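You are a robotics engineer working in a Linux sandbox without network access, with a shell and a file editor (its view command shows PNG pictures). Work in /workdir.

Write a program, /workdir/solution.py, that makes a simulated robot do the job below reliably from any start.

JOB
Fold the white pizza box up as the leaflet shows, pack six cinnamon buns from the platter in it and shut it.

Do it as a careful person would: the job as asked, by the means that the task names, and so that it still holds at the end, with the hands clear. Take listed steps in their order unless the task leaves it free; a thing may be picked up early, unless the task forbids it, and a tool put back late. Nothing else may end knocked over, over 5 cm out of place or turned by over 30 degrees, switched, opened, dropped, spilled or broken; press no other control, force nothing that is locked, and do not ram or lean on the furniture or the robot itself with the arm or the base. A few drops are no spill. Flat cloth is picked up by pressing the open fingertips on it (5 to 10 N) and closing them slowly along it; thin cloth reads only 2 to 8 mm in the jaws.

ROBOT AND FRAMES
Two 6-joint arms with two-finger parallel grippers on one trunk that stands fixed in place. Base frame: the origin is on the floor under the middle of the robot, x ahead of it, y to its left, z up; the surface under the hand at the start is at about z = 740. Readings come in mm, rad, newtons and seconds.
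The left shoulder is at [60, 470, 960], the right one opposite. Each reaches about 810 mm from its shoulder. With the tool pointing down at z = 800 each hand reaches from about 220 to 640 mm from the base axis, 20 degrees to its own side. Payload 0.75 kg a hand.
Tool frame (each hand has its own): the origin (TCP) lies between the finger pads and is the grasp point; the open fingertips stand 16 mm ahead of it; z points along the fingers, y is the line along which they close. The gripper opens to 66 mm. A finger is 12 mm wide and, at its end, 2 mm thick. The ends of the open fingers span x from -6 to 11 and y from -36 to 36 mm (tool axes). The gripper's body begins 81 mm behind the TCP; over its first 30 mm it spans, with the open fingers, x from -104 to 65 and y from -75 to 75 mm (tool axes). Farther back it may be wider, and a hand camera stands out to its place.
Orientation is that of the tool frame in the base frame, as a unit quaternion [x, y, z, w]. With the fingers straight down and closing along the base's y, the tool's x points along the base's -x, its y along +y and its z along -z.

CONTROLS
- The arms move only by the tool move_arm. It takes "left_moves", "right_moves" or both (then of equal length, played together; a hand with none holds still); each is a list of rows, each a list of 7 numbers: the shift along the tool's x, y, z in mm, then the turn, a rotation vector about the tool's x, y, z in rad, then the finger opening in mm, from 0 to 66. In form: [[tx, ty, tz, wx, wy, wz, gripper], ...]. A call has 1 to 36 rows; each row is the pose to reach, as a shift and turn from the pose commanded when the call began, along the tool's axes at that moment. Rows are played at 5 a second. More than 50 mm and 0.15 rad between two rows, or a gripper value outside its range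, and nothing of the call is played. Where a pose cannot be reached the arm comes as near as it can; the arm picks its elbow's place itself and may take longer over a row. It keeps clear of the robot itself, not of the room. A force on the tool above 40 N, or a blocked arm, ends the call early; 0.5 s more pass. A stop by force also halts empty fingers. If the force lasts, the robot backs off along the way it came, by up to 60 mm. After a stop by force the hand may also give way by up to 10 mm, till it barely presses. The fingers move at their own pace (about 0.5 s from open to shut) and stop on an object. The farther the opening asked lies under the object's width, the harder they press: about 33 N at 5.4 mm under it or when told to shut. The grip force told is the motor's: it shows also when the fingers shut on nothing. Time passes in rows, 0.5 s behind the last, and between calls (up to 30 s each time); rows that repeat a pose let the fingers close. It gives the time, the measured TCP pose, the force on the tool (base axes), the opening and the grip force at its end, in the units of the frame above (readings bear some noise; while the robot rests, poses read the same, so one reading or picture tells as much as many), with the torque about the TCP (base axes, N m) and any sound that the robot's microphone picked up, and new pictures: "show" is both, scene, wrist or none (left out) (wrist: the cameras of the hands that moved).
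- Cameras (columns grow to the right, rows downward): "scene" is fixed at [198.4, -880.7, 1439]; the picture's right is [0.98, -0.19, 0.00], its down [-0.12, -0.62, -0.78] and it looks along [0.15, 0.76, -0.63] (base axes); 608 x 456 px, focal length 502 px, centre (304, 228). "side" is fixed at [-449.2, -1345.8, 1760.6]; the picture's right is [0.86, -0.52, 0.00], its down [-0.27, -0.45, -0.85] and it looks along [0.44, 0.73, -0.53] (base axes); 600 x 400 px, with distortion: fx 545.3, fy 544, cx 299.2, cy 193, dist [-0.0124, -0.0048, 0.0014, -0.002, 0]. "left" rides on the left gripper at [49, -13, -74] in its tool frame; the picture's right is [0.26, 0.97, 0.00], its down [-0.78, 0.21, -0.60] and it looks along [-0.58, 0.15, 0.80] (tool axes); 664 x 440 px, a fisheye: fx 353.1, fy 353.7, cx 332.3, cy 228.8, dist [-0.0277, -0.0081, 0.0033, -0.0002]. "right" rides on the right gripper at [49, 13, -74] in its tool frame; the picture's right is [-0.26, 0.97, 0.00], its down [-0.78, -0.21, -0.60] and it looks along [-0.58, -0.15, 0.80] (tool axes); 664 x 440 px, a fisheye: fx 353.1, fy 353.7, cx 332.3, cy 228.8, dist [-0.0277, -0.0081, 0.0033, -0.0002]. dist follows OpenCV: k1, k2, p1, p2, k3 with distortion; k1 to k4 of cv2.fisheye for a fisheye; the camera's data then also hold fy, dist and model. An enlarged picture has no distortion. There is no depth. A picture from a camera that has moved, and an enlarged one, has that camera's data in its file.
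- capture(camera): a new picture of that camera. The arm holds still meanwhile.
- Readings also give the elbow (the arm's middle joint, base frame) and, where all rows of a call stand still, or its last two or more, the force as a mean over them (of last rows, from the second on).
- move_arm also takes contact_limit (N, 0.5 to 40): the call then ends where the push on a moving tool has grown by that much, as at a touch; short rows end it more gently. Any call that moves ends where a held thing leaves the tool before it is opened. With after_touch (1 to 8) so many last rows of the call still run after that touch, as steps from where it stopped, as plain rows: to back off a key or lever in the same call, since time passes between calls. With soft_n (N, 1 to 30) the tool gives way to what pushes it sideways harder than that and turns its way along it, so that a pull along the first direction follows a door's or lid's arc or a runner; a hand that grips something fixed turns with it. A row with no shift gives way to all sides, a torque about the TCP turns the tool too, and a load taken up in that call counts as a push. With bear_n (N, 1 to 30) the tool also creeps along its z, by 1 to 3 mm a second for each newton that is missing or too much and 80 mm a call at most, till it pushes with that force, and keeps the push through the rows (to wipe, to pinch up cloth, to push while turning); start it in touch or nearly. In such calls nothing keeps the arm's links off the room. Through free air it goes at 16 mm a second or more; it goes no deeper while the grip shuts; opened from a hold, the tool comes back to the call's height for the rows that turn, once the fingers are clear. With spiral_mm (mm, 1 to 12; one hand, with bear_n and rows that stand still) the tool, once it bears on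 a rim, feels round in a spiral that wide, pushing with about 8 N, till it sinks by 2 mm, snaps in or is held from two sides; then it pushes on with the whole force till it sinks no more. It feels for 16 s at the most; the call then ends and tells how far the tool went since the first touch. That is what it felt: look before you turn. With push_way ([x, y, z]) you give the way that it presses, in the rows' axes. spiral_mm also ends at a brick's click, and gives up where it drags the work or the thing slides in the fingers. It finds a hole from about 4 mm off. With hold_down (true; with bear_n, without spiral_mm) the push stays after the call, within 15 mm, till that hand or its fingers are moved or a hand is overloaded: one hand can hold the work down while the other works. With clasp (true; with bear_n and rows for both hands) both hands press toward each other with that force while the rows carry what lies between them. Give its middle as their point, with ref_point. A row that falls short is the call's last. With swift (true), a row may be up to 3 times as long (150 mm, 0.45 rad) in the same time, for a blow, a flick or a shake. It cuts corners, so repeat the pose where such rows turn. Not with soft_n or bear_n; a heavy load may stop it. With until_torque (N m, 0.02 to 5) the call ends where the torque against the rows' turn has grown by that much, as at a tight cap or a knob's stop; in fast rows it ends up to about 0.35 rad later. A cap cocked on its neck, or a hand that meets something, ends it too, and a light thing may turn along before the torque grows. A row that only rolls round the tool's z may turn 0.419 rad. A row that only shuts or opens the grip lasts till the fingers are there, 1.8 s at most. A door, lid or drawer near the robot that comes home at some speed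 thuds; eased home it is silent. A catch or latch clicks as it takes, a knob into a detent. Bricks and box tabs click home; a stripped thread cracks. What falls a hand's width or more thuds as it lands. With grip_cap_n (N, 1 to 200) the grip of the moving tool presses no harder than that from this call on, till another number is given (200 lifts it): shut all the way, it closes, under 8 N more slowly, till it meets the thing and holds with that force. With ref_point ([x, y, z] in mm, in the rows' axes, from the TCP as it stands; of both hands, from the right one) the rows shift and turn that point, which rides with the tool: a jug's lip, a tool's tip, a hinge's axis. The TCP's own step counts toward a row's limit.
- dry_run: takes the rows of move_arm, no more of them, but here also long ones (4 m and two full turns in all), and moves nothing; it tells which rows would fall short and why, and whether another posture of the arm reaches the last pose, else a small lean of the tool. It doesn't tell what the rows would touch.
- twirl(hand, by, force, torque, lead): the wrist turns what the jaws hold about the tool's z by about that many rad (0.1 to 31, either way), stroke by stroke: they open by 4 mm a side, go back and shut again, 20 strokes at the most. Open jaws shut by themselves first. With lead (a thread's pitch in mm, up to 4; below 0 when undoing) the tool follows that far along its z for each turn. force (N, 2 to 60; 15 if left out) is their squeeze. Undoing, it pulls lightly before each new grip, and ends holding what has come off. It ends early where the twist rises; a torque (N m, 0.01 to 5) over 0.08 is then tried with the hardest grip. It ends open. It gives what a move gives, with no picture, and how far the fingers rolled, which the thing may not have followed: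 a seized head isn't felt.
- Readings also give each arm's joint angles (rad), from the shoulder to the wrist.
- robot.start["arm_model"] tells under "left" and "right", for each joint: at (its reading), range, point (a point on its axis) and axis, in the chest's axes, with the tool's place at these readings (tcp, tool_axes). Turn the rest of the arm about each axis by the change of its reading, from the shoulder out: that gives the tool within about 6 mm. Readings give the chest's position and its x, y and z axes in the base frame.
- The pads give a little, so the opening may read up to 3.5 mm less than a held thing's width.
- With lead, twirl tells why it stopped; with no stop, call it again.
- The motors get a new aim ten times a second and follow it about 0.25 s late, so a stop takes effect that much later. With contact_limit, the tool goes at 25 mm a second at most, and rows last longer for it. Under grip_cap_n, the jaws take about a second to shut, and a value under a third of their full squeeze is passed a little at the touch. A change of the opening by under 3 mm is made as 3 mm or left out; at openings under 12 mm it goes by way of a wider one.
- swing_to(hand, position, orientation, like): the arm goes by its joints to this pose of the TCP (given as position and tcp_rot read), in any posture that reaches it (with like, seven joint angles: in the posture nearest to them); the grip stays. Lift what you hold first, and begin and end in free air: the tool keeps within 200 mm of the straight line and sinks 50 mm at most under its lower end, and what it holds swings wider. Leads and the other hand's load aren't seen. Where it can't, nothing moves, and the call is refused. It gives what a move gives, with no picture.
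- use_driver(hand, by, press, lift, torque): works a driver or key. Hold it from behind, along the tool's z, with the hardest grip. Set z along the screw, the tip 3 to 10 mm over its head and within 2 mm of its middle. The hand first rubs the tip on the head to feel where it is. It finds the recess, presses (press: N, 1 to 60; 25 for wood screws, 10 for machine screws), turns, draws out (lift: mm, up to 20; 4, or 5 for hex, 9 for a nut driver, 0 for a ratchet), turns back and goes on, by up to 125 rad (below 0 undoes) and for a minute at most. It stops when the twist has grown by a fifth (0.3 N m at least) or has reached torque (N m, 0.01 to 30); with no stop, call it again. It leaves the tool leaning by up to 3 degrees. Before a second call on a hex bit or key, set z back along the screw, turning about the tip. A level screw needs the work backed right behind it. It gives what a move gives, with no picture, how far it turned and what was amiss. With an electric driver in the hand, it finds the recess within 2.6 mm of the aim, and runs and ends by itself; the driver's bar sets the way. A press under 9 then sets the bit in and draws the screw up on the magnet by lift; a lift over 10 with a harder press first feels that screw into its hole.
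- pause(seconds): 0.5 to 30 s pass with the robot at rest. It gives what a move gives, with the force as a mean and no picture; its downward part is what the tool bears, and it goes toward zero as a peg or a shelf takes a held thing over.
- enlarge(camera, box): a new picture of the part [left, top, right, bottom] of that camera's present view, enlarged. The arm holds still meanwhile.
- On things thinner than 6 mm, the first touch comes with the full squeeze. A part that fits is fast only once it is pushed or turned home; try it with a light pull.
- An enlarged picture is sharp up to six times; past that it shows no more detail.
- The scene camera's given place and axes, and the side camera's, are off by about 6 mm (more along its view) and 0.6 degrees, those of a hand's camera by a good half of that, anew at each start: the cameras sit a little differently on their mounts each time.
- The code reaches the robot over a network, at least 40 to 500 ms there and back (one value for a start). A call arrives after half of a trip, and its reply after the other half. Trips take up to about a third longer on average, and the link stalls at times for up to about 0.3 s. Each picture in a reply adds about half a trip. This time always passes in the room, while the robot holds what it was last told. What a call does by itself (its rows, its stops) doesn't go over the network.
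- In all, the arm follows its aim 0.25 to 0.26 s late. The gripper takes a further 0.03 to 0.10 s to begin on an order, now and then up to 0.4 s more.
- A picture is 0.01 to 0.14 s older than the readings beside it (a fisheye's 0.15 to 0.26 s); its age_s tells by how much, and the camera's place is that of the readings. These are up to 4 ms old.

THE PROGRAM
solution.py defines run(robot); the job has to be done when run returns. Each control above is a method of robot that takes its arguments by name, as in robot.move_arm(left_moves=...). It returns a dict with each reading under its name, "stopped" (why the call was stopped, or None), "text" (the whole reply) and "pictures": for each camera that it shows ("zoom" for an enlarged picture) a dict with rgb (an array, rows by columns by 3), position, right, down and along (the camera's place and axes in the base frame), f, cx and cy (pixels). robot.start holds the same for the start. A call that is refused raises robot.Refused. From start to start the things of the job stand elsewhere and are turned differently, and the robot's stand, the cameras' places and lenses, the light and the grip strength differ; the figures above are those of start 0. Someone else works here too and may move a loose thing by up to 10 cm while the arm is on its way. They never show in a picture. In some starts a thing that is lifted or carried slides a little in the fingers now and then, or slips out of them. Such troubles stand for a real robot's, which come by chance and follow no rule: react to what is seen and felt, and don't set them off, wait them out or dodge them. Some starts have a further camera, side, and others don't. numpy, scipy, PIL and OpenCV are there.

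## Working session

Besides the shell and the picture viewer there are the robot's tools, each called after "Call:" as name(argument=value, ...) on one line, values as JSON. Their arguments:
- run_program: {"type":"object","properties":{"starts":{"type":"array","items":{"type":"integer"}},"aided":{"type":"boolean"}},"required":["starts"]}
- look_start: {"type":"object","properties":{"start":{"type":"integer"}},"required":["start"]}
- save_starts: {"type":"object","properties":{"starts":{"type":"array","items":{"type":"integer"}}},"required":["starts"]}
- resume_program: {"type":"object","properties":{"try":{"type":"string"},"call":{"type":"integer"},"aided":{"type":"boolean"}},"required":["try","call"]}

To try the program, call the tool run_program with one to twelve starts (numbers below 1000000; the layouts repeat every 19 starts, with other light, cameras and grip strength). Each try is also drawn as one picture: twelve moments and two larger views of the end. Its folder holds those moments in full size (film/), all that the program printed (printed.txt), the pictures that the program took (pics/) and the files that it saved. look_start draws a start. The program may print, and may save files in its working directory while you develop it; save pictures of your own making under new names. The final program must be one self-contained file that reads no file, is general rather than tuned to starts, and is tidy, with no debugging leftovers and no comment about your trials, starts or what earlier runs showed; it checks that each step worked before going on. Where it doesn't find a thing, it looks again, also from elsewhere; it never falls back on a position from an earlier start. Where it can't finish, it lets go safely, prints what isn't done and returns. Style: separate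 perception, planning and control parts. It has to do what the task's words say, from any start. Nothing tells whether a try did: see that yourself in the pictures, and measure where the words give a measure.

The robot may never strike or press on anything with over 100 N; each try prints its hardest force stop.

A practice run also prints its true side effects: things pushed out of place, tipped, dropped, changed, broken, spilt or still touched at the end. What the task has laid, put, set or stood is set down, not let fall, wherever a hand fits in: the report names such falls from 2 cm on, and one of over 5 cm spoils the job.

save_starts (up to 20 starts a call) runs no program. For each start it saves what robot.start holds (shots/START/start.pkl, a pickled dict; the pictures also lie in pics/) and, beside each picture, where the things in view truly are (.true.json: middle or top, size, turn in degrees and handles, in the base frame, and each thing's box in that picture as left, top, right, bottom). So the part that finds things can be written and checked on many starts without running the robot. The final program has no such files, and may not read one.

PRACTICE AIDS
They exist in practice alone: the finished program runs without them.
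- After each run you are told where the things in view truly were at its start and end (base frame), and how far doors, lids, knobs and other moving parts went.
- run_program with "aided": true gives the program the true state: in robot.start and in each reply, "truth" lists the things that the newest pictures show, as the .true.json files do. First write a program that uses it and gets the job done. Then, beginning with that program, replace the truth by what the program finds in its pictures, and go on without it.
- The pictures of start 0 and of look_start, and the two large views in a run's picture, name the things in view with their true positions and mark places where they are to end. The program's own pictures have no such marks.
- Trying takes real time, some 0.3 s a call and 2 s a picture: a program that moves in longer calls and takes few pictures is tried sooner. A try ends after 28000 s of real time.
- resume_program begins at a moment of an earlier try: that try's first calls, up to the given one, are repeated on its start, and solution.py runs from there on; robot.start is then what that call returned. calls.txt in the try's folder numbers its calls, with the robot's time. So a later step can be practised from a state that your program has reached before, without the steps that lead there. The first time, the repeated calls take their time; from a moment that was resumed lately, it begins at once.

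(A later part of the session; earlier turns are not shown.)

```bash
cd /workdir && cat src/a_geometry.py
```

```text
"""Fold a pizza box, pack six buns in it and shut it.

The file has four parts: geometry and models, perception, control, and the plan of the job.
Lengths are in mm, forces in N and angles in degrees, except for the arms' joints (rad).
"""
import itertools

import cv2
import numpy as np
from scipy.ndimage import gaussian_filter, map_coordinates
from scipy.optimize import least_squares
from scipy.spatial.transform import Rotation


class Failed(Exception):
    """A step could not be done."""


# ======================================================================================
# Geometry and models
# ======================================================================================

TABLE = 740.0
DOWN = np.diag([-1.0, 1.0, -1.0])       # fingers down, closing along y
TIP_X, TIP_Z = 3.8, 16.0                # middle of the fingertips in the tool frame
OPEN = 66.0


def sin(degrees):
    return np.sin(np.radians(degrees))


def cos(degrees):
    return np.cos(np.radians(degrees))


def unit(vector):
    vector = np.asarray(vector, float)
    return vector / (np.linalg.norm(vector, axis=-1, keepdims=True) + 1e-12)


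def rot_x(degrees):
    c, s = cos(degrees), sin(degrees)
    return np.array([[1, 0, 0], [0, c, -s], [0, s, c]])


def rot_y(degrees):
    c, s = cos(degrees), sin(degrees)
    return np.array([[c, 0, s], [0, 1, 0], [-s, 0, c]])


def rot_z(degrees):
    c, s = cos(degrees), sin(degrees)
    return np.array([[c, -s, 0], [s, c, 0], [0, 0, 1]])


def pose(position, rotation=np.eye(3)):
    frame = np.eye(4)
    frame[:3, :3], frame[:3, 3] = rotation, position
    return frame


def on_table(x, y, yaw):
    return pose([x, y, TABLE], rot_z(yaw))


def carry(frame, points):
    return np.asarray(points, float) @ frame[:3, :3].T + frame[:3, 3]


def from_twist(twist):
    return pose(twist[:3], Rotation.from_rotvec(twist[3:]).as_matrix())


def twist_between(start, end):
    """Shift and rotation vector that lead from one pose to another, in the first one's axes."""
    step = np.linalg.inv(start) @ end
    return np.r_[step[:3, 3], Rotation.from_matrix(step[:3, :3]).as_rotvec()]


def poses_between(start, end, step, turn):
    twist = twist_between(start, end)
    count = max(1, int(np.ceil(max(np.linalg.norm(twist[:3]) / step, np.linalg.norm(twist[3:]) / turn))))
    return [start @ from_twist(twist * k / count) for k in range(1, count + 1)]


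def tool_pose(frame, point, rotation, finger=0.0):
    """Tool pose that puts the fingertip at tool y = `finger` on a point of a frame."""
    return frame @ pose(np.asarray(point, float) - rotation @ [TIP_X, finger, TIP_Z], rotation)


class Kinematics:
    """One arm's six joints: waist, shoulder, elbow, forearm roll, wrist pitch and wrist roll."""

    UPPER, FORE, HAND = np.array([59.55, 0, 300.0]), 300.0, 199.8
    LOW = np.array([-3.0, -1.8, 0.45, -3.0, 0.0, -3.0])
    HIGH = np.array([3.0, 1.2, 3.05, 3.0, 2.15, 3.0])

    def __init__(self, side):
        self.shoulder = np.array([60.0, 470.0 if side == "left" else -470.0, 960.0])

    def chain(self, joints):
        """The tool's pose, the joints' axes and a point on each."""
        links = ([0, 0, 0], [0, 0, 0], self.UPPER, [0, 0, self.FORE], [0, 0, 0], [0, 0, 0])
        rotation, point, axes, points = np.eye(3), self.shoulder, [], []
        for angle, link, axis in zip(np.degrees(joints), links, (2, 1, 1, 2, 1, 2)):
            point = point + rotation @ link
            rotation = rotation @ (rot_z if axis == 2 else rot_y)(angle)
            axes.append(rotation[:, axis])
            points.append(point)
        return pose(point + self.HAND * rotation[:, 2], rotation), np.array(axes), np.array(points)

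    def forward(self, joints):
        return self.chain(joints)[0]

    def inverse(self, tool):
        """Joint angles for a tool pose; beyond its reach the arm is taken as stretched."""
        wrist = tool[:3, 3] - self.HAND * tool[:3, 2] - self.shoulder
        upper, crank = np.linalg.norm(self.UPPER), np.arctan2(self.UPPER[0], self.UPPER[2])
        bend = np.arccos(np.clip((wrist @ wrist - upper ** 2 - self.FORE ** 2) / (2 * upper * self.FORE), -1, 1))
        waist = np.arctan2(wrist[1], wrist[0])
        shoulder = (np.arctan2(np.hypot(*wrist[:2]), wrist[2]) - crank
                    - np.arctan2(self.FORE * np.sin(bend), upper + self.FORE * np.cos(bend)))
        rest = (rot_z(np.degrees(waist)) @ rot_y(np.degrees(shoulder + bend + crank))).T @ tool[:3, :3]
        return np.array([waist, shoulder, bend + crank, np.arctan2(rest[1, 2], rest[0, 2]),
                         np.arccos(np.clip(rest[2, 2], -1, 1)), np.arctan2(rest[2, 1], -rest[2, 0])])

    def reaches(self, tool):
        joints = self.inverse(tool)
        return bool(np.all(joints > self.LOW) and np.all(joints < self.HIGH))

    def gravity(self, joints):
        """Torque of the arm's own weight on each joint (N m)."""
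        tool, axes, points = self.chain(joints)
        masses = ((0.8, (points[1] + points[2]) / 2, 2), (0.7, (points[2] + points[4]) / 2, 3),
                  (0.9, 0.65 * points[4] + 0.35 * tool[:3, 3], 5))
        torque = np.zeros(6)
        for mass, middle, borne_by in masses:
            arms = (middle - points[:borne_by]) / 1000
            torque[:borne_by] -= 9.81 * mass * (arms[:, 1] * axes[:borne_by, 0] - arms[:, 0] * axes[:borne_by, 1])
        return torque


# The blank lies in the box frame: origin under the middle of the base, u across, v toward the
# front wall. "Right" is the side with u < 0.
CARD = 2.8
HALF_WIDTH, HALF_DEPTH, WALL = 101.5, 86.5, 53.5
LID_HINGE, LID_HALF_WIDTH, LID_DEPTH = -140.5, 97.5, 162.0


class Panel:
    """A convex piece of the blank. Its hinge passes through `hinge`, square to `outward`."""

    SPACING = 6.0

    def __init__(self, name, parent, hinge, outward, corners, creases, holes=()):
        self.name, self.parent = name, parent
        self.hinge, self.outward = np.array([*hinge, CARD / 2]), np.array([*outward, 0.0])
        corners = np.array(corners, float)
        sides = self.sides_of(corners)
        self.corners = np.array([[*c, z] for c in corners for z in (0, CARD)])
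        self.planes = np.array([[0, 0, 1, -CARD], [0, 0, -1, 0]] + [[*n, 0, -n @ a] for a, _, n in sides])
        self.white = np.array([True, True] + [k in creases for k in range(len(sides))])
        edges = [(*side, z, False) for side in sides for z in (0, CARD)]
        edges += [(a, b, -n, CARD, True) for hole in holes for a, b, n in self.sides_of(np.array(hole, float))]
        points, tangents, normals, in_hole = [], [], [], []
        for a, b, normal, z, hole in edges:
            count = int(np.linalg.norm(b - a) / self.SPACING)
            for share in (np.arange(count) + 1) / (count + 1):
                points.append([*(a + share * (b - a)), z])
                tangents.append([*unit(b - a), 0])
                normals.append([*normal, 0])
                in_hole.append(hole)
        self.points, self.tangents, self.normals, self.in_hole = map(np.array, (points, tangents, normals, in_hole))

    @staticmethod
    def sides_of(corners):
        sides = []
        for a, b in zip(corners, np.roll(corners, -1, 0)):
            normal = unit([b[1] - a[1], a[0] - b[0]])
            sides.append((a, b, normal * np.sign(normal @ (a - corners.mean(0)))))
        return sides

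    def bent(self, angle):
        axes = np.stack([self.outward, np.cross([0, 0, 1], self.outward), [0, 0, 1]], 1)
        rotation = axes @ rot_y(-angle) @ axes.T
        return pose(self.hinge - rotation @ self.hinge, rotation)


def blank_panels():
    def strip(name, parent, near, far, near_half, far_half, creases):
        corners = [(-near_half, near), (near_half, near), (far_half, far), (-far_half, far)]
        return Panel(name, parent, (0, near), (0, np.sign(far - near)), corners, creases)

    slots = [[(s * 37.7, 78), (s * 74.7, 78), (s * 74.7, 82.8), (s * 37.7, 82.8)] for s in (-1, 1)]
    base = [(s * HALF_WIDTH, t * HALF_DEPTH) for s, t in ((-1, -1), (1, -1), (1, 1), (-1, 1))]
    panels = [Panel("base", None, (0, 0), (1, 0), base, range(4), slots),
              strip("front wall", "base", HALF_DEPTH, 140, 103.3, 103.3, (0, 2)),
              strip("wall top", "front wall", 140, 147, 99, 99, (0, 2)),
              strip("inner wall", "wall top", 147, 197.2, 98.6, 95.8, (0,)),
              strip("back wall", "base", -HALF_DEPTH, LID_HINGE, 102, 102, (0, 2)),
              strip("lid", "back wall", LID_HINGE, LID_HINGE - LID_DEPTH, LID_HALF_WIDTH, LID_HALF_WIDTH, range(4)),
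              strip("lid flap", "lid", LID_HINGE - LID_DEPTH, -347.5, 93.3, 81, (0,))]
    side = [(HALF_WIDTH, -83.6), (HALF_WIDTH, 83.6), (155.1, 83.6), (155.1, -83.6)]
    ear = [(105.3, 83.6), (153.3, 83.6), (153.3, 122.8), (143.1, 143.1), (105.3, 143.1)]
    wing = [(LID_HALF_WIDTH, -146), (LID_HALF_WIDTH, -296.5), (143, -278.2), (143, -194.7), (133.4, -176.7),
            (124.3, -163.1), (115.2, -153.2), (106.7, -147.5)]
    tab = [(38.3, 197.2), (74.8, 197.2), (71.5, 200.4), (41.2, 200.4)]
    for hand, s in (("right", -1), ("left", 1)):
        panels += [Panel(f"{hand} side", "base", (s * HALF_WIDTH, 0), (s, 0), np.multiply(side, (s, 1)), (0, 1, 3)),
                   Panel(f"{hand} lid wing", "lid", (s * LID_HALF_WIDTH, 0), (s, 0), np.multiply(wing, (s, 1)), (0,)),
                   Panel(f"{hand} tab", "inner wall", (0, 197.2), (0, 1), np.multiply(tab, (s, 1)), (0,))]
        panels += [Panel(f"{hand} {end} ear", f"{hand} side", (0, t * 83.6), (0, t), np.multiply(ear, (s, t)), (0,))
                   for end, t in (("front", 1), ("back", -1))]
    return {panel.name: panel for panel in panels}


PANELS = blank_panels()
HINGES = [name for name in PANELS if name != "base" and not name.endswith("tab")]


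def hanging_on(names):
    """The named panels and all that hang on them."""
    found = []
    for name, panel in PANELS.items():
        if name in names or panel.parent in found:
            found.append(name)
    return found


class Box:
    """Where the box stands and how far each of its creases is bent."""

    def __init__(self, x, y, yaw, angles=None):
        self.x, self.y, self.yaw = x, y, yaw
        self.angles = dict(angles or dict.fromkeys(HINGES, 0.0))

    @property
    def frame(self):
        return on_table(self.x, self.y, self.yaw)

    def moved(self, x, y, yaw):
        return Box(x, y, yaw, self.angles)

    def bent(self, angles):
        return Box(self.x, self.y, self.yaw, {**self.angles, **angles})

    def panel_frames(self):
        frames = {None: self.frame}
        for name, panel in PANELS.items():
            frames[name] = frames[panel.parent] @ panel.bent(self.angles.get(name, 0.0))
        return frames

    def corners(self, names=PANELS):
        frames = self.panel_frames()
        return np.concatenate([carry(frames[name], PANELS[name].corners) for name in names])

    def first_hits(self, origin, rays):
        """For each ray: the distance to the card, and whether it meets a white face there."""
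        frames = self.panel_frames()
        nearest, white = np.full(len(rays), np.inf), np.zeros(len(rays), bool)
        for name, panel in PANELS.items():
            planes = panel.planes @ np.linalg.inv(frames[name])
            slope = rays @ planes[:, :3].T
            crossing = -(planes @ [*origin, 1]) / np.where(abs(slope) < 1e-9, 1e-9, slope)
            entries = np.where(slope < 0, crossing, -np.inf)
            entry, leaving = entries.max(1), np.where(slope >= 0, crossing, np.inf).min(1)
            hit = (entry < leaving) & (entry > 0) & (entry < nearest)
            nearest[hit], white[hit] = entry[hit], panel.white[entries.argmax(1)[hit]]
        return nearest, white

    def footprint(self, grid, margin=0.0):
        """Mask of the cells of a table grid that lie under the card."""
        mask = np.zeros(grid.shape, np.uint8)
        for name in PANELS:
            cells = np.round(grid.cells(self.corners([name])) * 16).astype(np.int32)
            cv2.fillConvexPoly(mask, cv2.convexHull(cells), 1, shift=4)
        return cv2.distanceTransform(1 - mask, cv2.DIST_L2, 3) * grid.step <= margin


class Grid:
    """Square cells over a part of the table; columns run along x and rows along y."""

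    def __init__(self, x_range, y_range, step):
        self.origin, self.step = np.array([x_range[0], y_range[0]], float), step
        self.xy = np.stack(np.meshgrid(np.arange(*x_range, step), np.arange(*y_range, step)), -1)
        self.shape = self.xy.shape[:2]

    def cells(self, points):
        return (np.asarray(points)[..., :2] - self.origin) / self.step

    def points(self, height):
        return np.dstack([self.xy, np.full(self.shape, height)])
```

```bash
cd /workdir && cat src/b_perception.py
```

```text
# ======================================================================================
# Perception
# ======================================================================================

WORK_AREA = Grid((120, 820), (-760, 380), 3.0)


def given_place(picture):
    u, _, v = np.linalg.svd(np.stack([picture["right"], picture["down"], picture["along"]], 1))
    return pose(picture["position"], u @ v)


class Picture:
    """A picture with its lens and with the place of its camera in the base frame."""

    def __init__(self, data, place=None, fingers=()):
        self.place = given_place(data) if place is None else place
        self.fisheye = data.get("model") == "fisheye"
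        self.lens = np.array([data["f"], data.get("fy", data["f"])])
        self.centre = np.array([data["cx"], data["cy"]]) - 0.5
        self.distortion = np.asarray(data.get("dist", np.zeros(5)), float)
        self.rgb = gaussian_filter(np.asarray(data["rgb"], np.float32), (0.7, 0.7, 0))
        whiteness = self.rgb[..., 2] - 0.45 * self.rgb[..., 0]
        self.whiteness = whiteness / max(np.percentile(whiteness, 95), 10)
        spread = self.rgb[..., 0] - self.rgb[..., 2]
        dark = (self.rgb.max(-1) < 0.33 * np.percentile(self.rgb.max(-1), 90)) & (spread < 0.3 * self.rgb[..., 0] + 3)
        hidden = cv2.erode(dark.astype(np.uint8), np.ones((7, 7)))
        for corners in fingers:
            cv2.fillConvexPoly(hidden, cv2.convexHull(np.int32(self.pixels(corners))), 1)
        self.hidden = cv2.dilate(hidden, np.ones((13, 13)))

    def pixels(self, points, place=None):
        x, y, z = np.moveaxis(carry(np.linalg.inv(self.place if place is None else place), points), -1, 0)
        k = self.distortion
        if self.fisheye:
            radius = np.hypot(x, y) + 1e-9
            angle = np.minimum(np.arctan2(radius, z), 1.45)
            scale = angle * np.polyval([*k[3::-1], 1], angle ** 2) / radius
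            x, y = x * scale, y * scale
        else:
            x, y = (np.clip(c / np.maximum(z, 1e-3), -1.2, 1.2) for c in (x, y))
            square = x * x + y * y
            scale = np.polyval([k[4], k[1], k[0], 1], square)
            x, y = (x * scale + 2 * k[2] * x * y + k[3] * (square + 2 * x * x),
                    y * scale + k[2] * (square + 2 * y * y) + 2 * k[3] * x * y)
        return np.stack([x, y], -1) * self.lens + self.centre

    @staticmethod
    def sample(image, pixels, order=1, outside=0):
        return map_coordinates(image, [pixels[..., 1], pixels[..., 0]], order=order, cval=outside)

    def shows(self, pixels):
        return self.sample(self.hidden, pixels, 0, 1) == 0

    def from_above(self, grid, height):
        """The picture laid on a level plane, and a mask of the cells that it shows."""
        pixels = self.pixels(grid.points(height)).astype(np.float32)
        return cv2.remap(self.rgb, pixels[..., 0], pixels[..., 1], cv2.INTER_LINEAR), self.shows(pixels)

    def steps(self, image, pixels, normals, reach):
        """Where the image falls most steeply along each normal: the distance and the fall."""
        along = np.arange(-reach - 1, reach + 1.01, 0.5)
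        probes = pixels[:, None] + normals[:, None] * along[:, None]
        values = self.sample(image, probes)
        fall = (values[:, :-2] - values[:, 2:]) * (1 - 0.4 * (along[1:-1] / reach) ** 2)
        best, row = np.clip(fall.argmax(1), 1, fall.shape[1] - 2), np.arange(len(fall))
        before, peak, after = (fall[row, best + k] for k in (-1, 0, 1))
        shift = np.clip((before - after) / (2 * (before - 2 * peak + after) - 1e-9), -1, 1)
        return along[1:-1][best] + shift / 2, np.where(peak >= np.maximum(before, after), peak, 0)


def pixel_normals(picture, points, tangents, toward):
    """The pixels of edge points, and the edges' normals there, on the side of the given vectors."""
    pixels = picture.pixels(points)
    normals = unit((picture.pixels(points + 0.1 * tangents) - pixels)[:, ::-1] * [1, -1])
    sides = np.sum(normals * (picture.pixels(points + 0.1 * toward) - pixels), 1)
    return pixels, normals * np.where(sides < 0, -1, 1)[:, None]


class Edges:
    """The points of the box's edges that a picture should show between white card and anything else."""

    def __init__(self, picture, box, names=PANELS):
        frames, eye, panels = box.panel_frames(), picture.place[:3, 3], [PANELS[name] for name in names]
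        owners = np.concatenate([[panel.name] * len(panel.points) for panel in panels])
        local = np.concatenate([panel.points for panel in panels])
        in_hole = np.concatenate([panel.in_hole for panel in panels])
        points = np.concatenate([carry(frames[panel.name], panel.points) for panel in panels])
        tangents = np.concatenate([panel.tangents @ frames[panel.name][:3, :3].T for panel in panels])
        outward = np.concatenate([panel.normals @ frames[panel.name][:3, :3].T for panel in panels])
        rays, distance = unit(points - eye), np.linalg.norm(points - eye, axis=1)
        across = unit(np.cross(rays, tangents))
        across *= np.where(np.sum(across * outward, 1) < 0, -1, 1)[:, None]
        near_in, white_in = box.first_hits(eye, rays - across * 1.2 / picture.lens[0])
        near_out, white_out = box.first_hits(eye, rays + across * 1.2 / picture.lens[0])
        white_out &= ~in_hole
        in_view = (np.minimum(near_in, near_out) > distance - 6) & (box.first_hits(eye, rays)[0] > distance - 1)
        pixels, normals = pixel_normals(picture, points, tangents, across * np.where(white_in, 1, -1)[:, None])
        keep = (white_in != white_out) & in_view & picture.shows(pixels)
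        self.picture, self.owners, self.local = picture, owners[keep], local[keep]
        self.points, self.pixels, self.normals = points[keep], pixels[keep], normals[keep]

    def points_of(self, box):
        frames, points = box.panel_frames(), np.zeros_like(self.local)
        for name in set(self.owners):
            points[self.owners == name] = carry(frames[name], self.local[self.owners == name])
        return points

    def contrast(self, pixels, width):
        """How much whiter the picture is on the card's side of each point, from 0 to 1."""
        inside, outside = (self.picture.sample(self.picture.whiteness, pixels + k * width * self.normals, 0)
                           for k in (-1, 1))
        return np.where(self.picture.shows(pixels), np.clip((inside - outside) / 0.25, 0, 1), 0.3)

    def measure(self, reach):
        """How far the picture's edges lie from the points, and which were found."""
        offsets, fall = self.picture.steps(self.picture.whiteness, self.pixels, self.normals, reach)
        return offsets, (fall > 0.035) & self.picture.shows(self.pixels + self.normals * offsets[:, None])

    def agreement(self, tolerance=1.2):
        offsets, found = self.measure(3)
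        return found & (abs(offsets) < tolerance)


def fit_edges(picture, box, hinges, spread, reaches):
    """Fit the camera's place (6 numbers), the box's place (3) and some hinges to the picture's edges.

    `spread` is how far each number may be off. Returns the box, the camera's place and the covariance.
    """
    place, spread = picture.place, np.asarray(spread, float)

    def state(change):
        change = change * spread
        angles = {name: box.angles[name] + c for name, c in zip(hinges, change[9:])}
        moved = box.moved(box.x + change[6], box.y + change[7], box.yaw + change[8]).bent(angles)
        return moved, place @ from_twist(change[:6])

    change, information = np.zeros(len(spread)), np.eye(len(spread))
    for reach in reaches:
        current, picture.place = state(change)
        edges = Edges(picture, current)
        offsets, found = edges.measure(reach)

        def shifts(trial):
            moved, camera = state(trial)
            return np.sum((picture.pixels(edges.points_of(moved), camera) - edges.pixels) * edges.normals, 1)

        slopes = np.stack([shifts(change + 0.01 * axis) / 0.01 for axis in np.eye(len(change))], 1)
        step, scale = np.zeros(len(change)), max(0.4, reach / 4)
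        for _ in range(5):
            weights = found / (scale ** 2 + (slopes @ step - offsets) ** 2) / 4
            information = slopes.T @ (slopes * weights[:, None]) + np.eye(len(change))
            step = np.linalg.solve(information, slopes.T @ (weights * offsets) - change)
        change = change + step
    fitted, picture.place = state(change)
    return fitted, picture.place, np.linalg.inv(information) * np.outer(spread, spread)


def search_place(picture, box, names, shift, turn, count=8):
    """The place near the given one at which the named panels best match the picture."""
    edges = Edges(picture, box, names)
    local = carry(np.linalg.inv(box.frame), edges.points)
    shifts = np.array(list(itertools.product(*[np.linspace(-shift, shift, 2 * count + 1)] * 2, [0])))
    width = max(2.0, 0.7 * shift / count * picture.lens[0] / np.linalg.norm(box.frame[:3, 3] - picture.place[:3, 3]))
    best, best_score = box, -1
    for yaw in box.yaw + np.linspace(-turn, turn, 2 * count + 1):
        points = carry(on_table(box.x, box.y, yaw), local) + shifts[:, None]
        scores = edges.contrast(picture.pixels(points), width).sum(1)
        if scores.max() > best_score:
            best_score, (x, y, _) = scores.max(), shifts[scores.argmax()]
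            best = box.moved(box.x + x, box.y + y, yaw)
    return best


def search_angles(picture, box, candidates):
    """The box with the one of the candidate sets of angles that best matches the picture."""
    def score(angles):
        return np.sum(Edges(picture, box.bent(angles), hanging_on(angles)).agreement(2.0) - 0.45)

    return box.bent(max(candidates, key=score))


def track_box(picture, box, candidates=(), shift=20, turn=5):
    """The box as a picture shows it, given roughly where it is; None if the picture doesn't match.

    `candidates` are the sets of angles that the hinges which were last worked on may have.
    """
    moving = hanging_on(candidates[0]) if len(candidates) else []
    box = search_place(picture, box, [name for name in PANELS if name not in moving], shift, turn)
    camera, stand = [1.0] * 3 + [0.002] * 3, [8, 8, 2]
    box = fit_edges(picture, box, [], camera + stand, (max(4, shift / 6), 3))[0]
    if moving:
        box = search_angles(picture, box, candidates)
    spread = [6 if name in moving else 3 if box.angles[name] > 3 else 0.5 for name in HINGES]
    box = fit_edges(picture, box, HINGES, camera + stand + spread, (6, 4, 3, 2))[0]
    agreement = Edges(picture, box).agreement()
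    return box if agreement.sum() > 40 and agreement.mean() > 0.55 else None


def card_likeness(rgb):
    """From -1 for wood to 1 for white card, by the colours of a table that shows some of both."""
    blueness = (rgb[..., 2] + 2) / (rgb[..., 0] + 2)
    lit = blueness[rgb.max(-1) > 0.5 * np.percentile(rgb.max(-1), 95)]
    wood, card = np.percentile(lit, [20, 88])
    return np.clip((2 * blueness - wood - card) / max(card - wood, 0.1) * 2, -1, 1)


def find_blank(picture, box):
    """Look all over the table for the outline of the box. Returns the best place and its score."""
    rgb, shown = picture.from_above(WORK_AREA, TABLE + CARD)
    likeness = np.float32(card_likeness(rgb) * shown)
    patch, best, best_score = Grid((-390, 391), (-390, 391), WORK_AREA.step), box, -1
    for yaw in range(-90, 91, 2):
        turned = box.moved(0, 0, yaw)
        inside = turned.footprint(patch)
        rim = turned.footprint(patch, 14) & ~inside
        template = np.float32(inside / inside.sum() - rim / rim.sum()) / 2
        scores = cv2.filter2D(likeness, -1, template, borderType=cv2.BORDER_CONSTANT)
        if scores.max() > best_score:
            best_score, best = scores.max(), box.moved(*WORK_AREA.xy.reshape(-1, 2)[scores.argmax()], yaw)
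    return best, best_score


def sight_blank(picture, box):
    """Correct the place of a camera that may be some degrees off by the outline of the flat blank.

    Returns the covariance of that place, or None if the picture doesn't match.
    """
    edges = Edges(picture, box)
    turns = np.radians(list(itertools.product(np.arange(-9, 9.1, 1.0), np.arange(-9, 9.1, 1.0), range(-8, 9, 2))))
    places = [picture.place @ from_twist(np.r_[0, 0, 0, turn]) for turn in turns]
    picture.place = max(places, key=lambda place: edges.contrast(picture.pixels(edges.points, place), 5).sum())
    covariance = fit_edges(picture, box, [], [15] * 3 + [0.05] * 3 + [1e-3] * 3, (10, 8, 6, 4, 3, 2, 2))[2]
    agreement = Edges(picture, box).agreement()
    return covariance[:6, :6] if agreement.sum() > 80 and agreement.mean() > 0.7 else None


def finger_edges(gap):
    """Points on the outlines of the fingertips as a hand camera sees them, with tangents and outward vectors."""
    rows = []
    for s in (-1, 1):
        y = s * (gap / 2 - 0.25)
        for start, along, steps, outward in (
                ([-1.25, y, TIP_Z], [1, 0, 0], np.linspace(1.5, 8.5, 8), [0, 0, 1]),
                ([-1.25, y, TIP_Z], [-0.35, s * 0.09, -1], np.linspace(2, 24, 10), [-1, 0, 0]),
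                ([8.8, y + s * 1.2, TIP_Z], [0.19, s * 0.46, -1], np.linspace(3, 24, 10), [1, s, 0])):
            rows += [(np.add(start, np.multiply(along, step)), unit(along), outward) for step in steps]
    return np.array(rows, float).transpose(1, 0, 2)


def finger_hulls(tool, gap):
    corners = np.array([(-1.3, 0, 16), (8.8, 1.2, 16), (-27, 7, -58), (23, 36, -58), (23, 7, -58), (-20, 45, -58)])
    return [carry(tool, (corners + [0, gap / 2, 0]) * [1, s, 1]) for s in (-1, 1)]


MOUNT_SPREAD = np.array([2.5, 2.5, 5, 0.005, 0.005, 0.005])


def sight_fingers(pictures, mount, gap):
    """Find the fingertips in a hand camera's pictures. Returns a function: mount -> errors in pixels."""
    points, tangents, outward = finger_edges(gap)
    picture = Picture({**pictures[0], "rgb": np.mean([data["rgb"] for data in pictures], 0)}, mount)
    darkness, change = -picture.rgb.mean(-1), np.zeros(6)
    for reach in (20, 12, 8, 5, 3, 3):
        picture.place = mount @ from_twist(change * MOUNT_SPREAD)
        pixels, normals = pixel_normals(picture, points, tangents, outward)
        offsets, fall = picture.steps(darkness, pixels, normals, reach)

        def errors(place):
            return (np.sum((picture.pixels(points, place) - pixels) * normals, 1) - offsets) * (fall > 3)

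        change = least_squares(lambda c: np.r_[errors(mount @ from_twist(c * MOUNT_SPREAD)) / max(0.5, reach / 4), c],
                               change, loss="soft_l1").x
    return errors


def calibrate(arms, sightings, fingers, box):
    """Find each arm's joint offsets and camera mount from its sightings of the blank and of its fingertips.

    A sighting is (arm, joint readings, camera in the box frame, covariance). Returns the box and the misfit.
    """
    joint_spread = np.radians([1.0, 0.5, 0.8, 2.5, 2.0, 2.5])
    noise = np.diag(np.r_[[0.4] * 3, [0.0012] * 3] ** 2)
    weights = [np.linalg.inv(np.linalg.cholesky(covariance + noise)) for *_, covariance in sightings]

    def unpack(x):
        parts = {arm: (part[:6] * joint_spread, arm.given_mount @ from_twist(part[6:] * MOUNT_SPREAD))
                 for arm, part in zip(arms, x[3:].reshape(-1, 12))}
        return parts, box.moved(box.x + 30 * x[0], box.y + 30 * x[1], box.yaw + 5 * x[2])

    def misfits(x):
        parts, placed = unpack(x)
        return np.array([weight @ twist_between(placed.frame @ camera,
                                                arm.kinematics.forward(joints + parts[arm][0]) @ parts[arm][1])
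                         for (arm, joints, camera, _), weight in zip(sightings, weights)])

    def residuals(x):
        parts = unpack(x)[0]
        return np.concatenate([x, misfits(x).ravel()] + [fingers[arm](parts[arm][1]) / 0.7 for arm in fingers])

    solution = least_squares(residuals, np.zeros(3 + 12 * len(arms)), loss="soft_l1", f_scale=2).x
    parts, box = unpack(solution)
    for arm in arms:
        arm.set_calibration(*parts[arm])
    return box, np.sqrt(np.mean(misfits(solution) ** 2, axis=1))
```

```bash
cd /workdir && cat dev/lib0.py dev/kin0.py dev/arm0.py dev/exp.py solution.py dev/L dev/mont.py dev/build.py dev/t_find.py
```

```text
import numpy as np, pickle, json
from scipy.spatial.transform import Rotation as Rot
def pose(p,R):
    T=np.eye(4);T[:3,:3]=R;T[:3,3]=p;return T
def Rz(d): return Rot.from_euler('z',d,degrees=True).as_matrix()
def Rx(d): return Rot.from_euler('x',d,degrees=True).as_matrix()
def Ry(d): return Rot.from_euler('y',d,degrees=True).as_matrix()
DOWN=np.diag([-1.,1,-1])
def read(r,h): return pose(r[h+'_position'],Rot.from_quat(r[h+'_tcp_rot']).as_matrix())
def interp(A,B,step=45,rs=0.14,n=None):
    d=np.linalg.norm(B[:3,3]-A[:3,3]); w=Rot.from_matrix(A[:3,:3].T@B[:3,:3]).as_rotvec()
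    n=n or max(1,int(np.ceil(max(d/step,np.linalg.norm(w)/rs))))
    return [pose(A[:3,3]+(B[:3,3]-A[:3,3])*k/n,A[:3,:3]@Rot.from_rotvec(w*k/n).as_matrix()) for k in range(1,n+1)]
def row(A,B,g):
    D=np.linalg.inv(A)@B
    return [float(x) for x in [*D[:3,3],*Rot.from_matrix(D[:3,:3]).as_rotvec(),g]]
import numpy as np
from lib0 import *
class Kin:
    def __init__(s,side):
        s.y=470. if side=='left' else -470.
    def chain(s,q):
        """canonical joints: waist about +z"""
        R=Rz(np.degrees(q[0])); p=np.array([60,s.y,960.]); ax=[R[:,2]];pt=[p]
        R=R@Ry(np.degrees(q[1])); ax.append(R[:,1]);pt.append(p)
        p=p+R@[59.55,0,300]; R=R@Ry(np.degrees(q[2])); ax.append(R[:,1]);pt.append(p)
        p=p+R@[0,0,300]; R=R@Rz(np.degrees(q[3])); ax.append(R[:,2]);pt.append(p)
        R=R@Ry(np.degrees(q[4])); ax.append(R[:,1]);pt.append(p)
        R=R@Rz(np.degrees(q[5])); ax.append(R[:,2]);pt.append(p)
        return pose(p+R@[0,0,199.8],R),np.array(ax),np.array(pt)
    def fk(s,q): return s.chain(q)[0]
    def ik(s,T):
        w=T[:3,3]-T[:3,2]*199.8-[60,s.y,960]
        q0=np.arctan2(w[1],w[0]); r=np.hypot(w[0],w[1]); d=np.hypot(r,w[2]); a=np.hypot(59.55,300); al=np.arctan2(59.55,300)
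        c=(d*d-a*a-300**2)/(2*a*300)
        if abs(c)>1: return None
        e=np.arccos(c); q1=np.arctan2(r,w[2])-np.arctan2(300*np.sin(e),a+300*np.cos(e))-al; q2=e+al
        W=(Rz(np.degrees(q0))@Ry(np.degrees(q1+q2))).T@T[:3,:3]
        q4=np.arccos(np.clip(W[2,2],-1,1)); q3=np.arctan2(W[1,2],W[0,2]); q5=np.arctan2(W[2,1],-W[2,0])
        return np.array([q0,q1,q2,q3,q4,q5])
    def grav(s,q):
        T,ax,pt=s.chain(q); ms=[(0.8,(pt[1]+pt[2])/2,1),(0.7,(pt[2]+pt[4])/2,2),(0.9,pt[4]+0.35*(T[:3,3]-pt[4]),4)]
        return np.array([sum(np.cross(c-pt[i],[0,0,-9.81*m])@ax[i]/1000 for m,c,j in ms if j>=i) for i in range(6)])
from kin0 import *
np.set_printoptions(suppress=True,precision=1,linewidth=170)
BAND=np.array([4.2,.5,0,3,2,6])/1000.
BANDG=np.array([0,1.75,2.5,0,0,0])/1000.
SAG=np.array([0,2.75,3.1,12,9,0])/1000.
KP=np.array([130,215,210,80,130,30.])
LOG=open('log.txt','w')
def log(*a): print(*a,file=LOG,flush=True)
TIP=np.array([0,0,16.])
class Arm:
    firm=False
    def __init__(s,robot,h,off=np.zeros(6),C=None):
        s.robot=robot;s.h=h;s.K=Kin(h);s.off=np.array(off,float);s.r=robot.start if h+'_position' in robot.start else robot.pause(seconds=0.5)
        s.q=s.K.ik(read(s.r,h)); s.dir=np.zeros(6); s.g=s.r[h+'_finger_gap']
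        s.C=s.K.fk(s.q-SAG*s.K.grav(s.q)) if C is None else C
        s.goal=s.true(); s.bias=np.zeros(6); s.F=np.zeros(3)
    def true(s): return s.K.fk(s.q+s.off)
    def tips(s):
        T=s.true();g=s.r[s.h+'_finger_gap']/2
        return tuple((T@[0,y,16,1])[2]-740 for y in (-g,g))
    def cmds(s,poses,forces):
        out=[];qp=s.K.ik(s.goal)-s.off
        for P,F in zip(poses,forces):
            q=s.K.ik(P)-s.off; d=q-qp
            s.dir=np.where(abs(d)>0.0006,np.sign(d),s.dir); qp=np.where(abs(d)>0.0006,q,qp)
            T,ax,pt=s.K.chain(q); tau=np.cross(ax,(T[:3,3]+T[:3,2]*16-pt)/1000)@F
            if s.firm: s.dir=np.where(abs(tau)>1.5,np.sign(tau),s.dir)
            g=s.K.grav(q); out.append(s.K.fk(q-SAG*g+(BAND+BANDG*abs(g-tau))*s.dir+tau/KP+s.bias))
        return out
    def rows(s,poses,grips=None,F=None):
        n=len(poses); grips=np.broadcast_to(s.g if grips is None else grips,n); forces=np.broadcast_to(np.zeros(3) if F is None else F,(n,3))
        Cs=s.cmds(poses,forces); rows=[]; A=s.C
        for C,g in zip(Cs,grips):
            rows+=[row(s.C,X,float(np.clip(g,0,66))) for X in interp(A,C,48,0.145)]; A=C
        s.C=Cs[-1];s.goal=poses[-1];s.g=grips[-1]
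        return rows
    def upd(s,r,tag=''):
        s.r=r;s.q=s.K.ik(read(r,s.h)); T=s.true()
        if (tag and tag!='settle') or r['stopped'] or 'ound' in r['text']: log(tag,s.h[0],'t%.0f'%r['t'],'e%.0f,%.0f,%.0f'%tuple(T[:3,3]-s.goal[:3,3]),'F%.0f,%.0f,%.0f'%tuple(r[s.h+'_force']),'h%.1f,%.1f'%s.tips(),'g',r[s.h+'_finger_gap'],r[s.h+'_grasp_force'],(r['stopped'] or '')[:90],[l for l in r['text'].split('\n') if 'ound' in l or 'heard' in l] or '',angles(r))
        if r['stopped']:
            log('  STOP',r['stopped'])
            if 'passed its limit' in r['stopped']: raise RuntimeError('stop')
            s.C=read(r,s.h)
        return r
    def play(s,poses,grips=None,F=None,tag='',**kw):
        return s.upd(s.robot.move_arm(**{s.h+'_moves':s.rows(poses,grips,F)},**kw),tag)
    def go(s,G,g=None,step=30,rs=0.1,F=None,tag='',**kw):
        P=interp(s.goal,G,step,rs)
        while len(P)>28: s.play(P[:28],g,F); P=P[28:]
        return s.play(P+[G],g,F,tag,**kw)
    def grip(s,g,tag='',**kw):
        s.g=g; return s.upd(s.robot.move_arm(**{s.h+'_moves':[[0,0,0,0,0,0,float(g)]]},**kw),tag)
    def settle(s,tol=0.7,n=3):
        for i in range(n):
            if np.linalg.norm(s.true()[:3,3]-s.goal[:3,3])<tol and Rot.from_matrix(s.true()[:3,:3].T@s.goal[:3,:3]).magnitude()<0.005: break
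            e=s.K.ik(s.goal)-s.off-s.q
            big=abs(e)>0.0008; same=np.sign(e)==s.dir
            s.bias+=np.where(big&same,e*0.9,np.where(big,e*0.5,0)); s.dir=np.where(big,np.sign(e),s.dir); s.bias=np.clip(s.bias,-.006,.006)
            s.play([s.goal]*2,tag='settle')
def angles(r):
    T=r.get('truth') or []
    o=[]
    for t in T:
        n=t['name']
        if n=='white pizza box': o.append('[%.0f %.0f %.0f %.0f t%s]'%(*t['centre'],(t['yaw']%360)-180,t['tilt']))
        elif 'now' in t and abs(t['now'])>0.5: o.append('%s %.0f'%(''.join(w[0] for w in n.split()[3:]),t['now']))
    return ' | '.join(o)
def boxframe(r):
    b=[t for t in r['truth'] if t['name']=='white pizza box'][0]
    return pose([b['centre'][0],b['centre'][1],740],Rz(b['yaw']+180))
def tool(B,tip,R,at=(0,0,16)):
    """pose whose tool point `at` lies at box-frame point tip, R in box frame"""
    return B@pose(np.array(tip,float)-R@np.array(at,float),R)
SC={}
def zoom(robot,X,half=110,cam='scene'):
    if cam not in SC: SC[cam]=robot.capture(camera=cam)['pictures'][cam]
    p=SC[cam]
    d=X-p['position']; z=d@p['along']; q=np.array([p['f']*(d@p['right'])/z+p['cx'],p['f']*(d@p['down'])/z+p['cy']]); w=half*p['f']/z
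    r=robot.enlarge(camera=cam,box=[int(q[0]-w),int(q[1]-w*.75),int(q[0]+w),int(q[1]+w*.75)]); log('   zoom',angles(r)); return r

class Fold:
    """section frame S: origin on the crease (top of card), x inward, y along the crease, z up"""
    def __init__(s,A,S,flip=False,F=12):
        s.A=A;s.S=S;s.sg=1 if flip else -1; s.R0=Rz(-90 if flip else 90)@DOWN; s.F=np.array([0,0,-F]);s.d=6;s.t=0;s.g=66;s.roll=0
    def P(s,t,g,z=0,d=None):
        return tool(s.S,[s.d if d is None else d,0,z],Rx(s.roll)@Ry(t)@s.R0,(0,s.sg*g/2,16))
    def gap(s): return s.A.r[s.A.h+'_finger_gap']
    def tilt(s):
        R=s.S[:3,:3].T@s.A.true()[:3,:3]; y=R[:,1]*s.sg; return np.degrees(np.arctan2(-y[2],y[0]))
    def to(s,t,g,cmd=None,tag='',dt=6,dg=6,hold=1,push=0,**kw):
        n=int(max(1,np.ceil(abs(t-s.t)/dt),np.ceil(abs(g-s.g)/dg))); ts=list(np.linspace(s.t,t,n+1)[1:])+[t]*hold; gs=list(np.linspace(s.g,g,n+1)[1:])+[g]*hold
        g0=s.g; s.t,s.g=t,g
        ds=[s.d+push*min(1,(k+1)/n) for k in range(len(ts))]; Ps=[s.P(a,b,0,d) for a,b,d in zip(ts,gs,ds)]; s.S=s.S@pose([push,0,0],np.eye(3))
        return s.A.play(Ps,([g0]+gs[:-1] if hold else gs) if cmd is None else cmd,F=s.F,tag=tag and '%s %.0f/%.0f'%(tag,t,g),**kw)
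    def land(s,t,g=66,z=30):
        A=s.A;s.t,s.g=t,g; A.bias*=.5
        A.go(s.P(t,g,z),g); A.go(s.P(t,g,4),step=8); A.settle(); A.go(s.P(t,g),step=3); A.play([A.goal]*2,F=s.F,tag='press'); log('   tilt %.2f'%s.tilt())
    def hop(s,d):
        A=s.A; A.play([s.P(s.t,s.g,3)]*2); s.d=d; A.go(s.P(s.t,s.g,3),step=10); A.play([s.P(s.t,s.g)]*2,F=s.F)
    def back(s,tag='back'):
        s.g=s.gap(); s.to(max(s.t-8,-1.5),min(66,s.g+6)); s.to(-1.5,66,tag=tag,dt=7,dg=8)
    def over2(s,th,t=40,tag='over',dg=4,e=1.4):
        ph=np.radians(180-th); g=(s.d*np.sin(ph)+e)/np.sin(ph+np.radians(t))
        s.to(t,g,tag=tag and 'over %d'%th,dg=dg,grip_cap_n=25)
    def over(s,th,r=28,hold=1,tag='over'):
        ph=np.radians(180-th); x=r*np.cos(ph)-1.4*np.sin(ph); z=r*np.sin(ph)+1.4*np.cos(ph)-1.4
        s.to(np.degrees(np.arctan2(z,s.d-x)),np.hypot(z,s.d-x),tag=tag and 'over %d'%th,hold=hold,grip_cap_n=25)
def now(A,*names):
    f=lambda r:{t['name'][16:]:t['now'] for t in r['truth'] if 'now' in t}
    d=f(A.r)
    for cam in ('right','left','scene'):
        if all(n in d for n in names): break
        d={**f(A.robot.capture(camera=cam)),**d}
    if not all(n in d for n in names): log('  unseen',names)
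    return sum(d.get(n,0) for n in names)
from arm0 import *
import os,glob
class Count:
    def __init__(s,robot,n=0): s._r=robot;s.n=n;s.start=robot.start;s.Refused=robot.Refused
    def __getattr__(s,k):
        f=getattr(s._r,k)
        def g(**kw): s.n+=1; return f(**kw)
        return g
def stages(robot,init,L,stop=None):
    t=robot.start.get('t',0); key='/workdir/dev/ck/%.1f.pkl'
    robot=Count(robot)
    if t>0.5:
        J,robot.n,last=pickle.load(open(key%t,'rb')); i=[n for n,_ in L].index(last)+1
    else: J=init(robot); i=0
    for name,f in L[i:]:
        for A in J.values():
            if isinstance(A,Arm): A.robot=robot
        log('==',name)
        try: f(robot,J)
        except Exception:
            import traceback; log(''.join(traceback.format_exc().splitlines(True)[-5:])); zoom(robot,J['R'].true()[:3,3],150); return
        r=J['R'].upd(robot.pause(seconds=0.5),'end')
        for A in J.values():
            if isinstance(A,Arm): A.robot=None
        pickle.dump((J,robot.n,name),open(key%r['t'],'wb')); log('CKPT',name,'call',robot.n)
        if name==stop: break
def two(B,a,b,roll=0,ref=DOWN):
    """pose with the fingertips at a and b (box frame)"""
    a=np.array(a,float);b=np.array(b,float); g=np.linalg.norm(b-a); y=(b-a)/g
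    if y@ref[:,1]<0: y=-y
    z=np.array([0,0,-1.])+y*y[2]; z/=np.linalg.norm(z); R=np.stack([np.cross(y,z),y,z],1)@Ry(roll)
    return B@pose((a+b)/2-16*R[:,2],R),g
def crease(A,names,org,yaw,L,goal,top=144,flip=False,d=7,upto=50,n=9,e=1.4,dmax=14,tilts=(26,36,45)):
    C=pose([*org,2.8],Rz(yaw)); f=Fold(A,boxframe(A.r)@C,flip); f.F[2]=-16; first=True; overs=0; A.go(f.P(0,66,90),66)
    ang=lambda:now(A,*names)
    for k in range(n):
        th=ang()
        if th>goal or overs>3: break
        if not first: A.play([f.P(f.t,f.g,6)]*2)
        f.S=boxframe(A.r)@C; reach=L*np.cos(np.radians(th))+(e-1.4)*np.sin(np.radians(th))*.8; reach=max(reach,e)
        f.d=max(d,min(dmax,60-reach)) if th<upto else min(L-5,61-reach)
        f.land(-np.degrees(2.7/(d+L)) if th<3 else -2,min(66,f.d+reach+6),z=70 if first else 6); first=False
        if th<upto:
            f.to(f.t,f.d+reach+.5,grip_cap_n=8)
            if th<10:
                A.grip(0,tag='shut'); f.to(1,f.gap(),0,dt=.7); f.to(6,f.gap(),0,dt=1.2); f.to(16,f.gap(),0,tag='tilt',dt=2)
            else: f.to(f.t,f.g-3,0,hold=2); f.to(16,f.gap(),0,dt=3)
            for t in (tilts if th>=3 or names==['front wall'] else (21,)):
                if f.gap()<(f.g-8 if th<10 else 5): break
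                f.to(t,f.gap(),0,dt=3,tag='tilt')
        else:
            f.to(20,min(f.g,f.d+12),grip_cap_n=25); f.over2(top,e=e); overs+=1
        f.back()
    A.go(f.P(0,66,75),tag='up')
def ear(A,su,sv,tag=''):
    B=boxframe(A.r); K=lambda a,b,z=0:np.array([su*(101.5-a),sv*(83.7+b),2.8+z])
    a=(13,-43)
    def P(b,z=0):
        return two(B,K(*a,z),K(*b,z+0.06*np.hypot(b[0]-a[0],b[1]-a[1])))
    path=[(-25,10),(-10,17),(0,20),(14,19),(25,8),(27,-8),(23,-20)]
    T,g=P(path[0],70); A.go(T,g,grip_cap_n=25); A.go(P(path[0],4)[0],step=12); A.settle(1.5); F=[0,0,-16]; A.play([P(path[0])[0]]*2,F=F,tag='press')
    for b0,b1 in zip(path,path[1:]):
        Ps=[P(np.array(b0)+(np.array(b1)-b0)*k/3) for k in (1,2,3)]
        A.play([p[0] for p in Ps],[p[1] for p in Ps],F=F,tag='ear %d,%d'%b1)
    Ps=[P(b) for b in ((24,-17),(25,-12),(25,-6),(24,0),(23,6),(22,11),(20,16))]; A.play([p[0] for p in Ps],[p[1] for p in Ps],F=F,tag='open')
    A.go(P((20,16),75)[0],tag='up')
def dragto(A,x,y,yaw=0,at=(0,-40)):
    B=boxframe(A.r); G=pose([x,y,740],Rz(yaw)); R0=Rz(90)@DOWN; F=[0,0,-12]
    A.go(tool(B,[*at,75],R0),66); A.go(tool(B,[*at,2.8],R0),step=12); A.play([A.goal]*2,F=F)
    A.go(tool(G,[*at,2.8],R0),step=8,F=F,tag='drag'); A.go(tool(G,[*at,75],R0))
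import sys; sys.path.insert(0,'/workdir/dev')
from exp import *
def init(robot): return {'R':Arm(robot,'right',np.radians([-.27,.23,-.44,.3,2.88,1.48])),'L':Arm(robot,'left',np.radians([-.95,.41,-.66,1.83,-.11,3.8]))}
def look(robot,J): zoom(robot,boxframe(J['R'].r)[:3,3],200)
def front(robot,J): zoom(robot,(boxframe(J['R'].r)@[0,90,20,1])[:3],150)
def run(robot):
    stages(robot,init,[('d0',lambda r,J:dragto(J['R'],402,-222)),
     ('rs',lambda r,J:crease(J['R'],['right side'],(-101.5,0),0,53.5,82,top=152,n=10)),
     ('ls',lambda r,J:crease(J['R'],['left side'],(101.5,0),180,53.5,82,top=152,flip=True,n=10)),
     ('rfe',lambda r,J:ear(J['R'],-1,1)),('lfe',lambda r,J:ear(J['R'],1,1)),
     ('roll',lambda r,J:crease(J['R'],['wall top','inner wall'],(0,140),-90,57.2,90,top=175,e=7,n=10)),
     ('fw',lambda r,J:crease(J['R'],['front wall'],(0,86.5),-90,61.6,15,d=1.5,upto=100,n=5)),('f2',front)])
#!/bin/bash
cd /workdir; d=$(ls -d runs/* | tail -1); echo $d; tail -n ${1:-100} $d/log.txt | grep -v '^end' | grep -v '^   tilt' | sed -E "s/ \| (${2:-zzz}) -?[0-9]+//g" | cut -c1-150
import sys,glob
from PIL import Image
run=sorted(glob.glob('/workdir/runs/*'))[-1] if len(sys.argv)<5 else glob.glob('/workdir/runs/%s*'%sys.argv[4])[0]
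pat=sys.argv[1]; cols=int(sys.argv[2]); sel=sys.argv[3] if len(sys.argv)>3 else ':'
fs=sorted(f for p in pat.split(',') for f in glob.glob(run+'/pics/*%s*.png'%p) if '/000_' not in f)
fs=eval('fs[%s]'%sel) if ':' in sel else [fs[int(i)] for i in sel.split(',')]
if not fs: sys.exit()
W=min(608,1500//cols);H=W*3//4
M=Image.new('RGB',(W*cols,H*((len(fs)+cols-1)//cols)))
for i,f in enumerate(fs):
    im=Image.open(f); im.thumbnail((W,H),Image.LANCZOS); M.paste(im,((i%cols)*W,(i//cols)*H))
M.save('/tmp/m.png'); print([f.split('/')[-1][:-4] for f in fs])
import glob
open('/workdir/dev/final.py','w').write(''.join(open(f).read() for f in sorted(glob.glob('/workdir/src/*.py'))))
import sys,pickle,json,time; sys.path.insert(0,'/workdir/dev')
from final import *
for s in range(19):
    d=pickle.load(open(f'shots/{s}/start.pkl','rb')); T=json.load(open(f'shots/{s}/pics/000_scene.true.json')); T=T if isinstance(T,list) else T['things']
    b=[t for t in T if t['name']=='white pizza box'][0]; o=[]; t=time.time()
    for cam in ('scene','side','right'):
        B,sc=find_blank(Picture(d['pictures'][cam]),Box(0,0,0)); o.append('%s %4.0f %4.0f %3.0f s%.2f'%(cam,B.x-b['centre'][0],B.y-b['centre'][1],B.yaw-(b['yaw']%360-180),sc))
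    print(s,' | '.join(o),'%.1fs'%(time.time()-t))
```

```bash
cd /workdir && ls runs runs/027_start12 runs/027_start12/pics | head -80; ls start0/pics; ls shots/12; ls pics | head -30
```

```text
runs:
002_start5
003_start12
004_start12
005_start12
006_start1
006_start13
006_start6
007_start12
008_start12
009_start12
010_start12
011_start12
012_start12
013_start12
014_start12
015_start12
016_start12
017_start12
018_start12
019_start12
020_start12
021_start12
022_start12
023_start12
024_start12
025_start12
026_start12
027_start12
028_start13
029_start13
030_start13

runs/027_start12:
calls.txt
film
film.png
log.txt
pics
printed.txt
solution.py

runs/027_start12/pics:
434_scene.json
434_scene.png
435_zoom.json
435_zoom.png
000_left.json
000_left.png
000_right.json
000_right.png
000_scene.json
000_scene.png
000_side.json
000_side.png
pics
start.pkl
```

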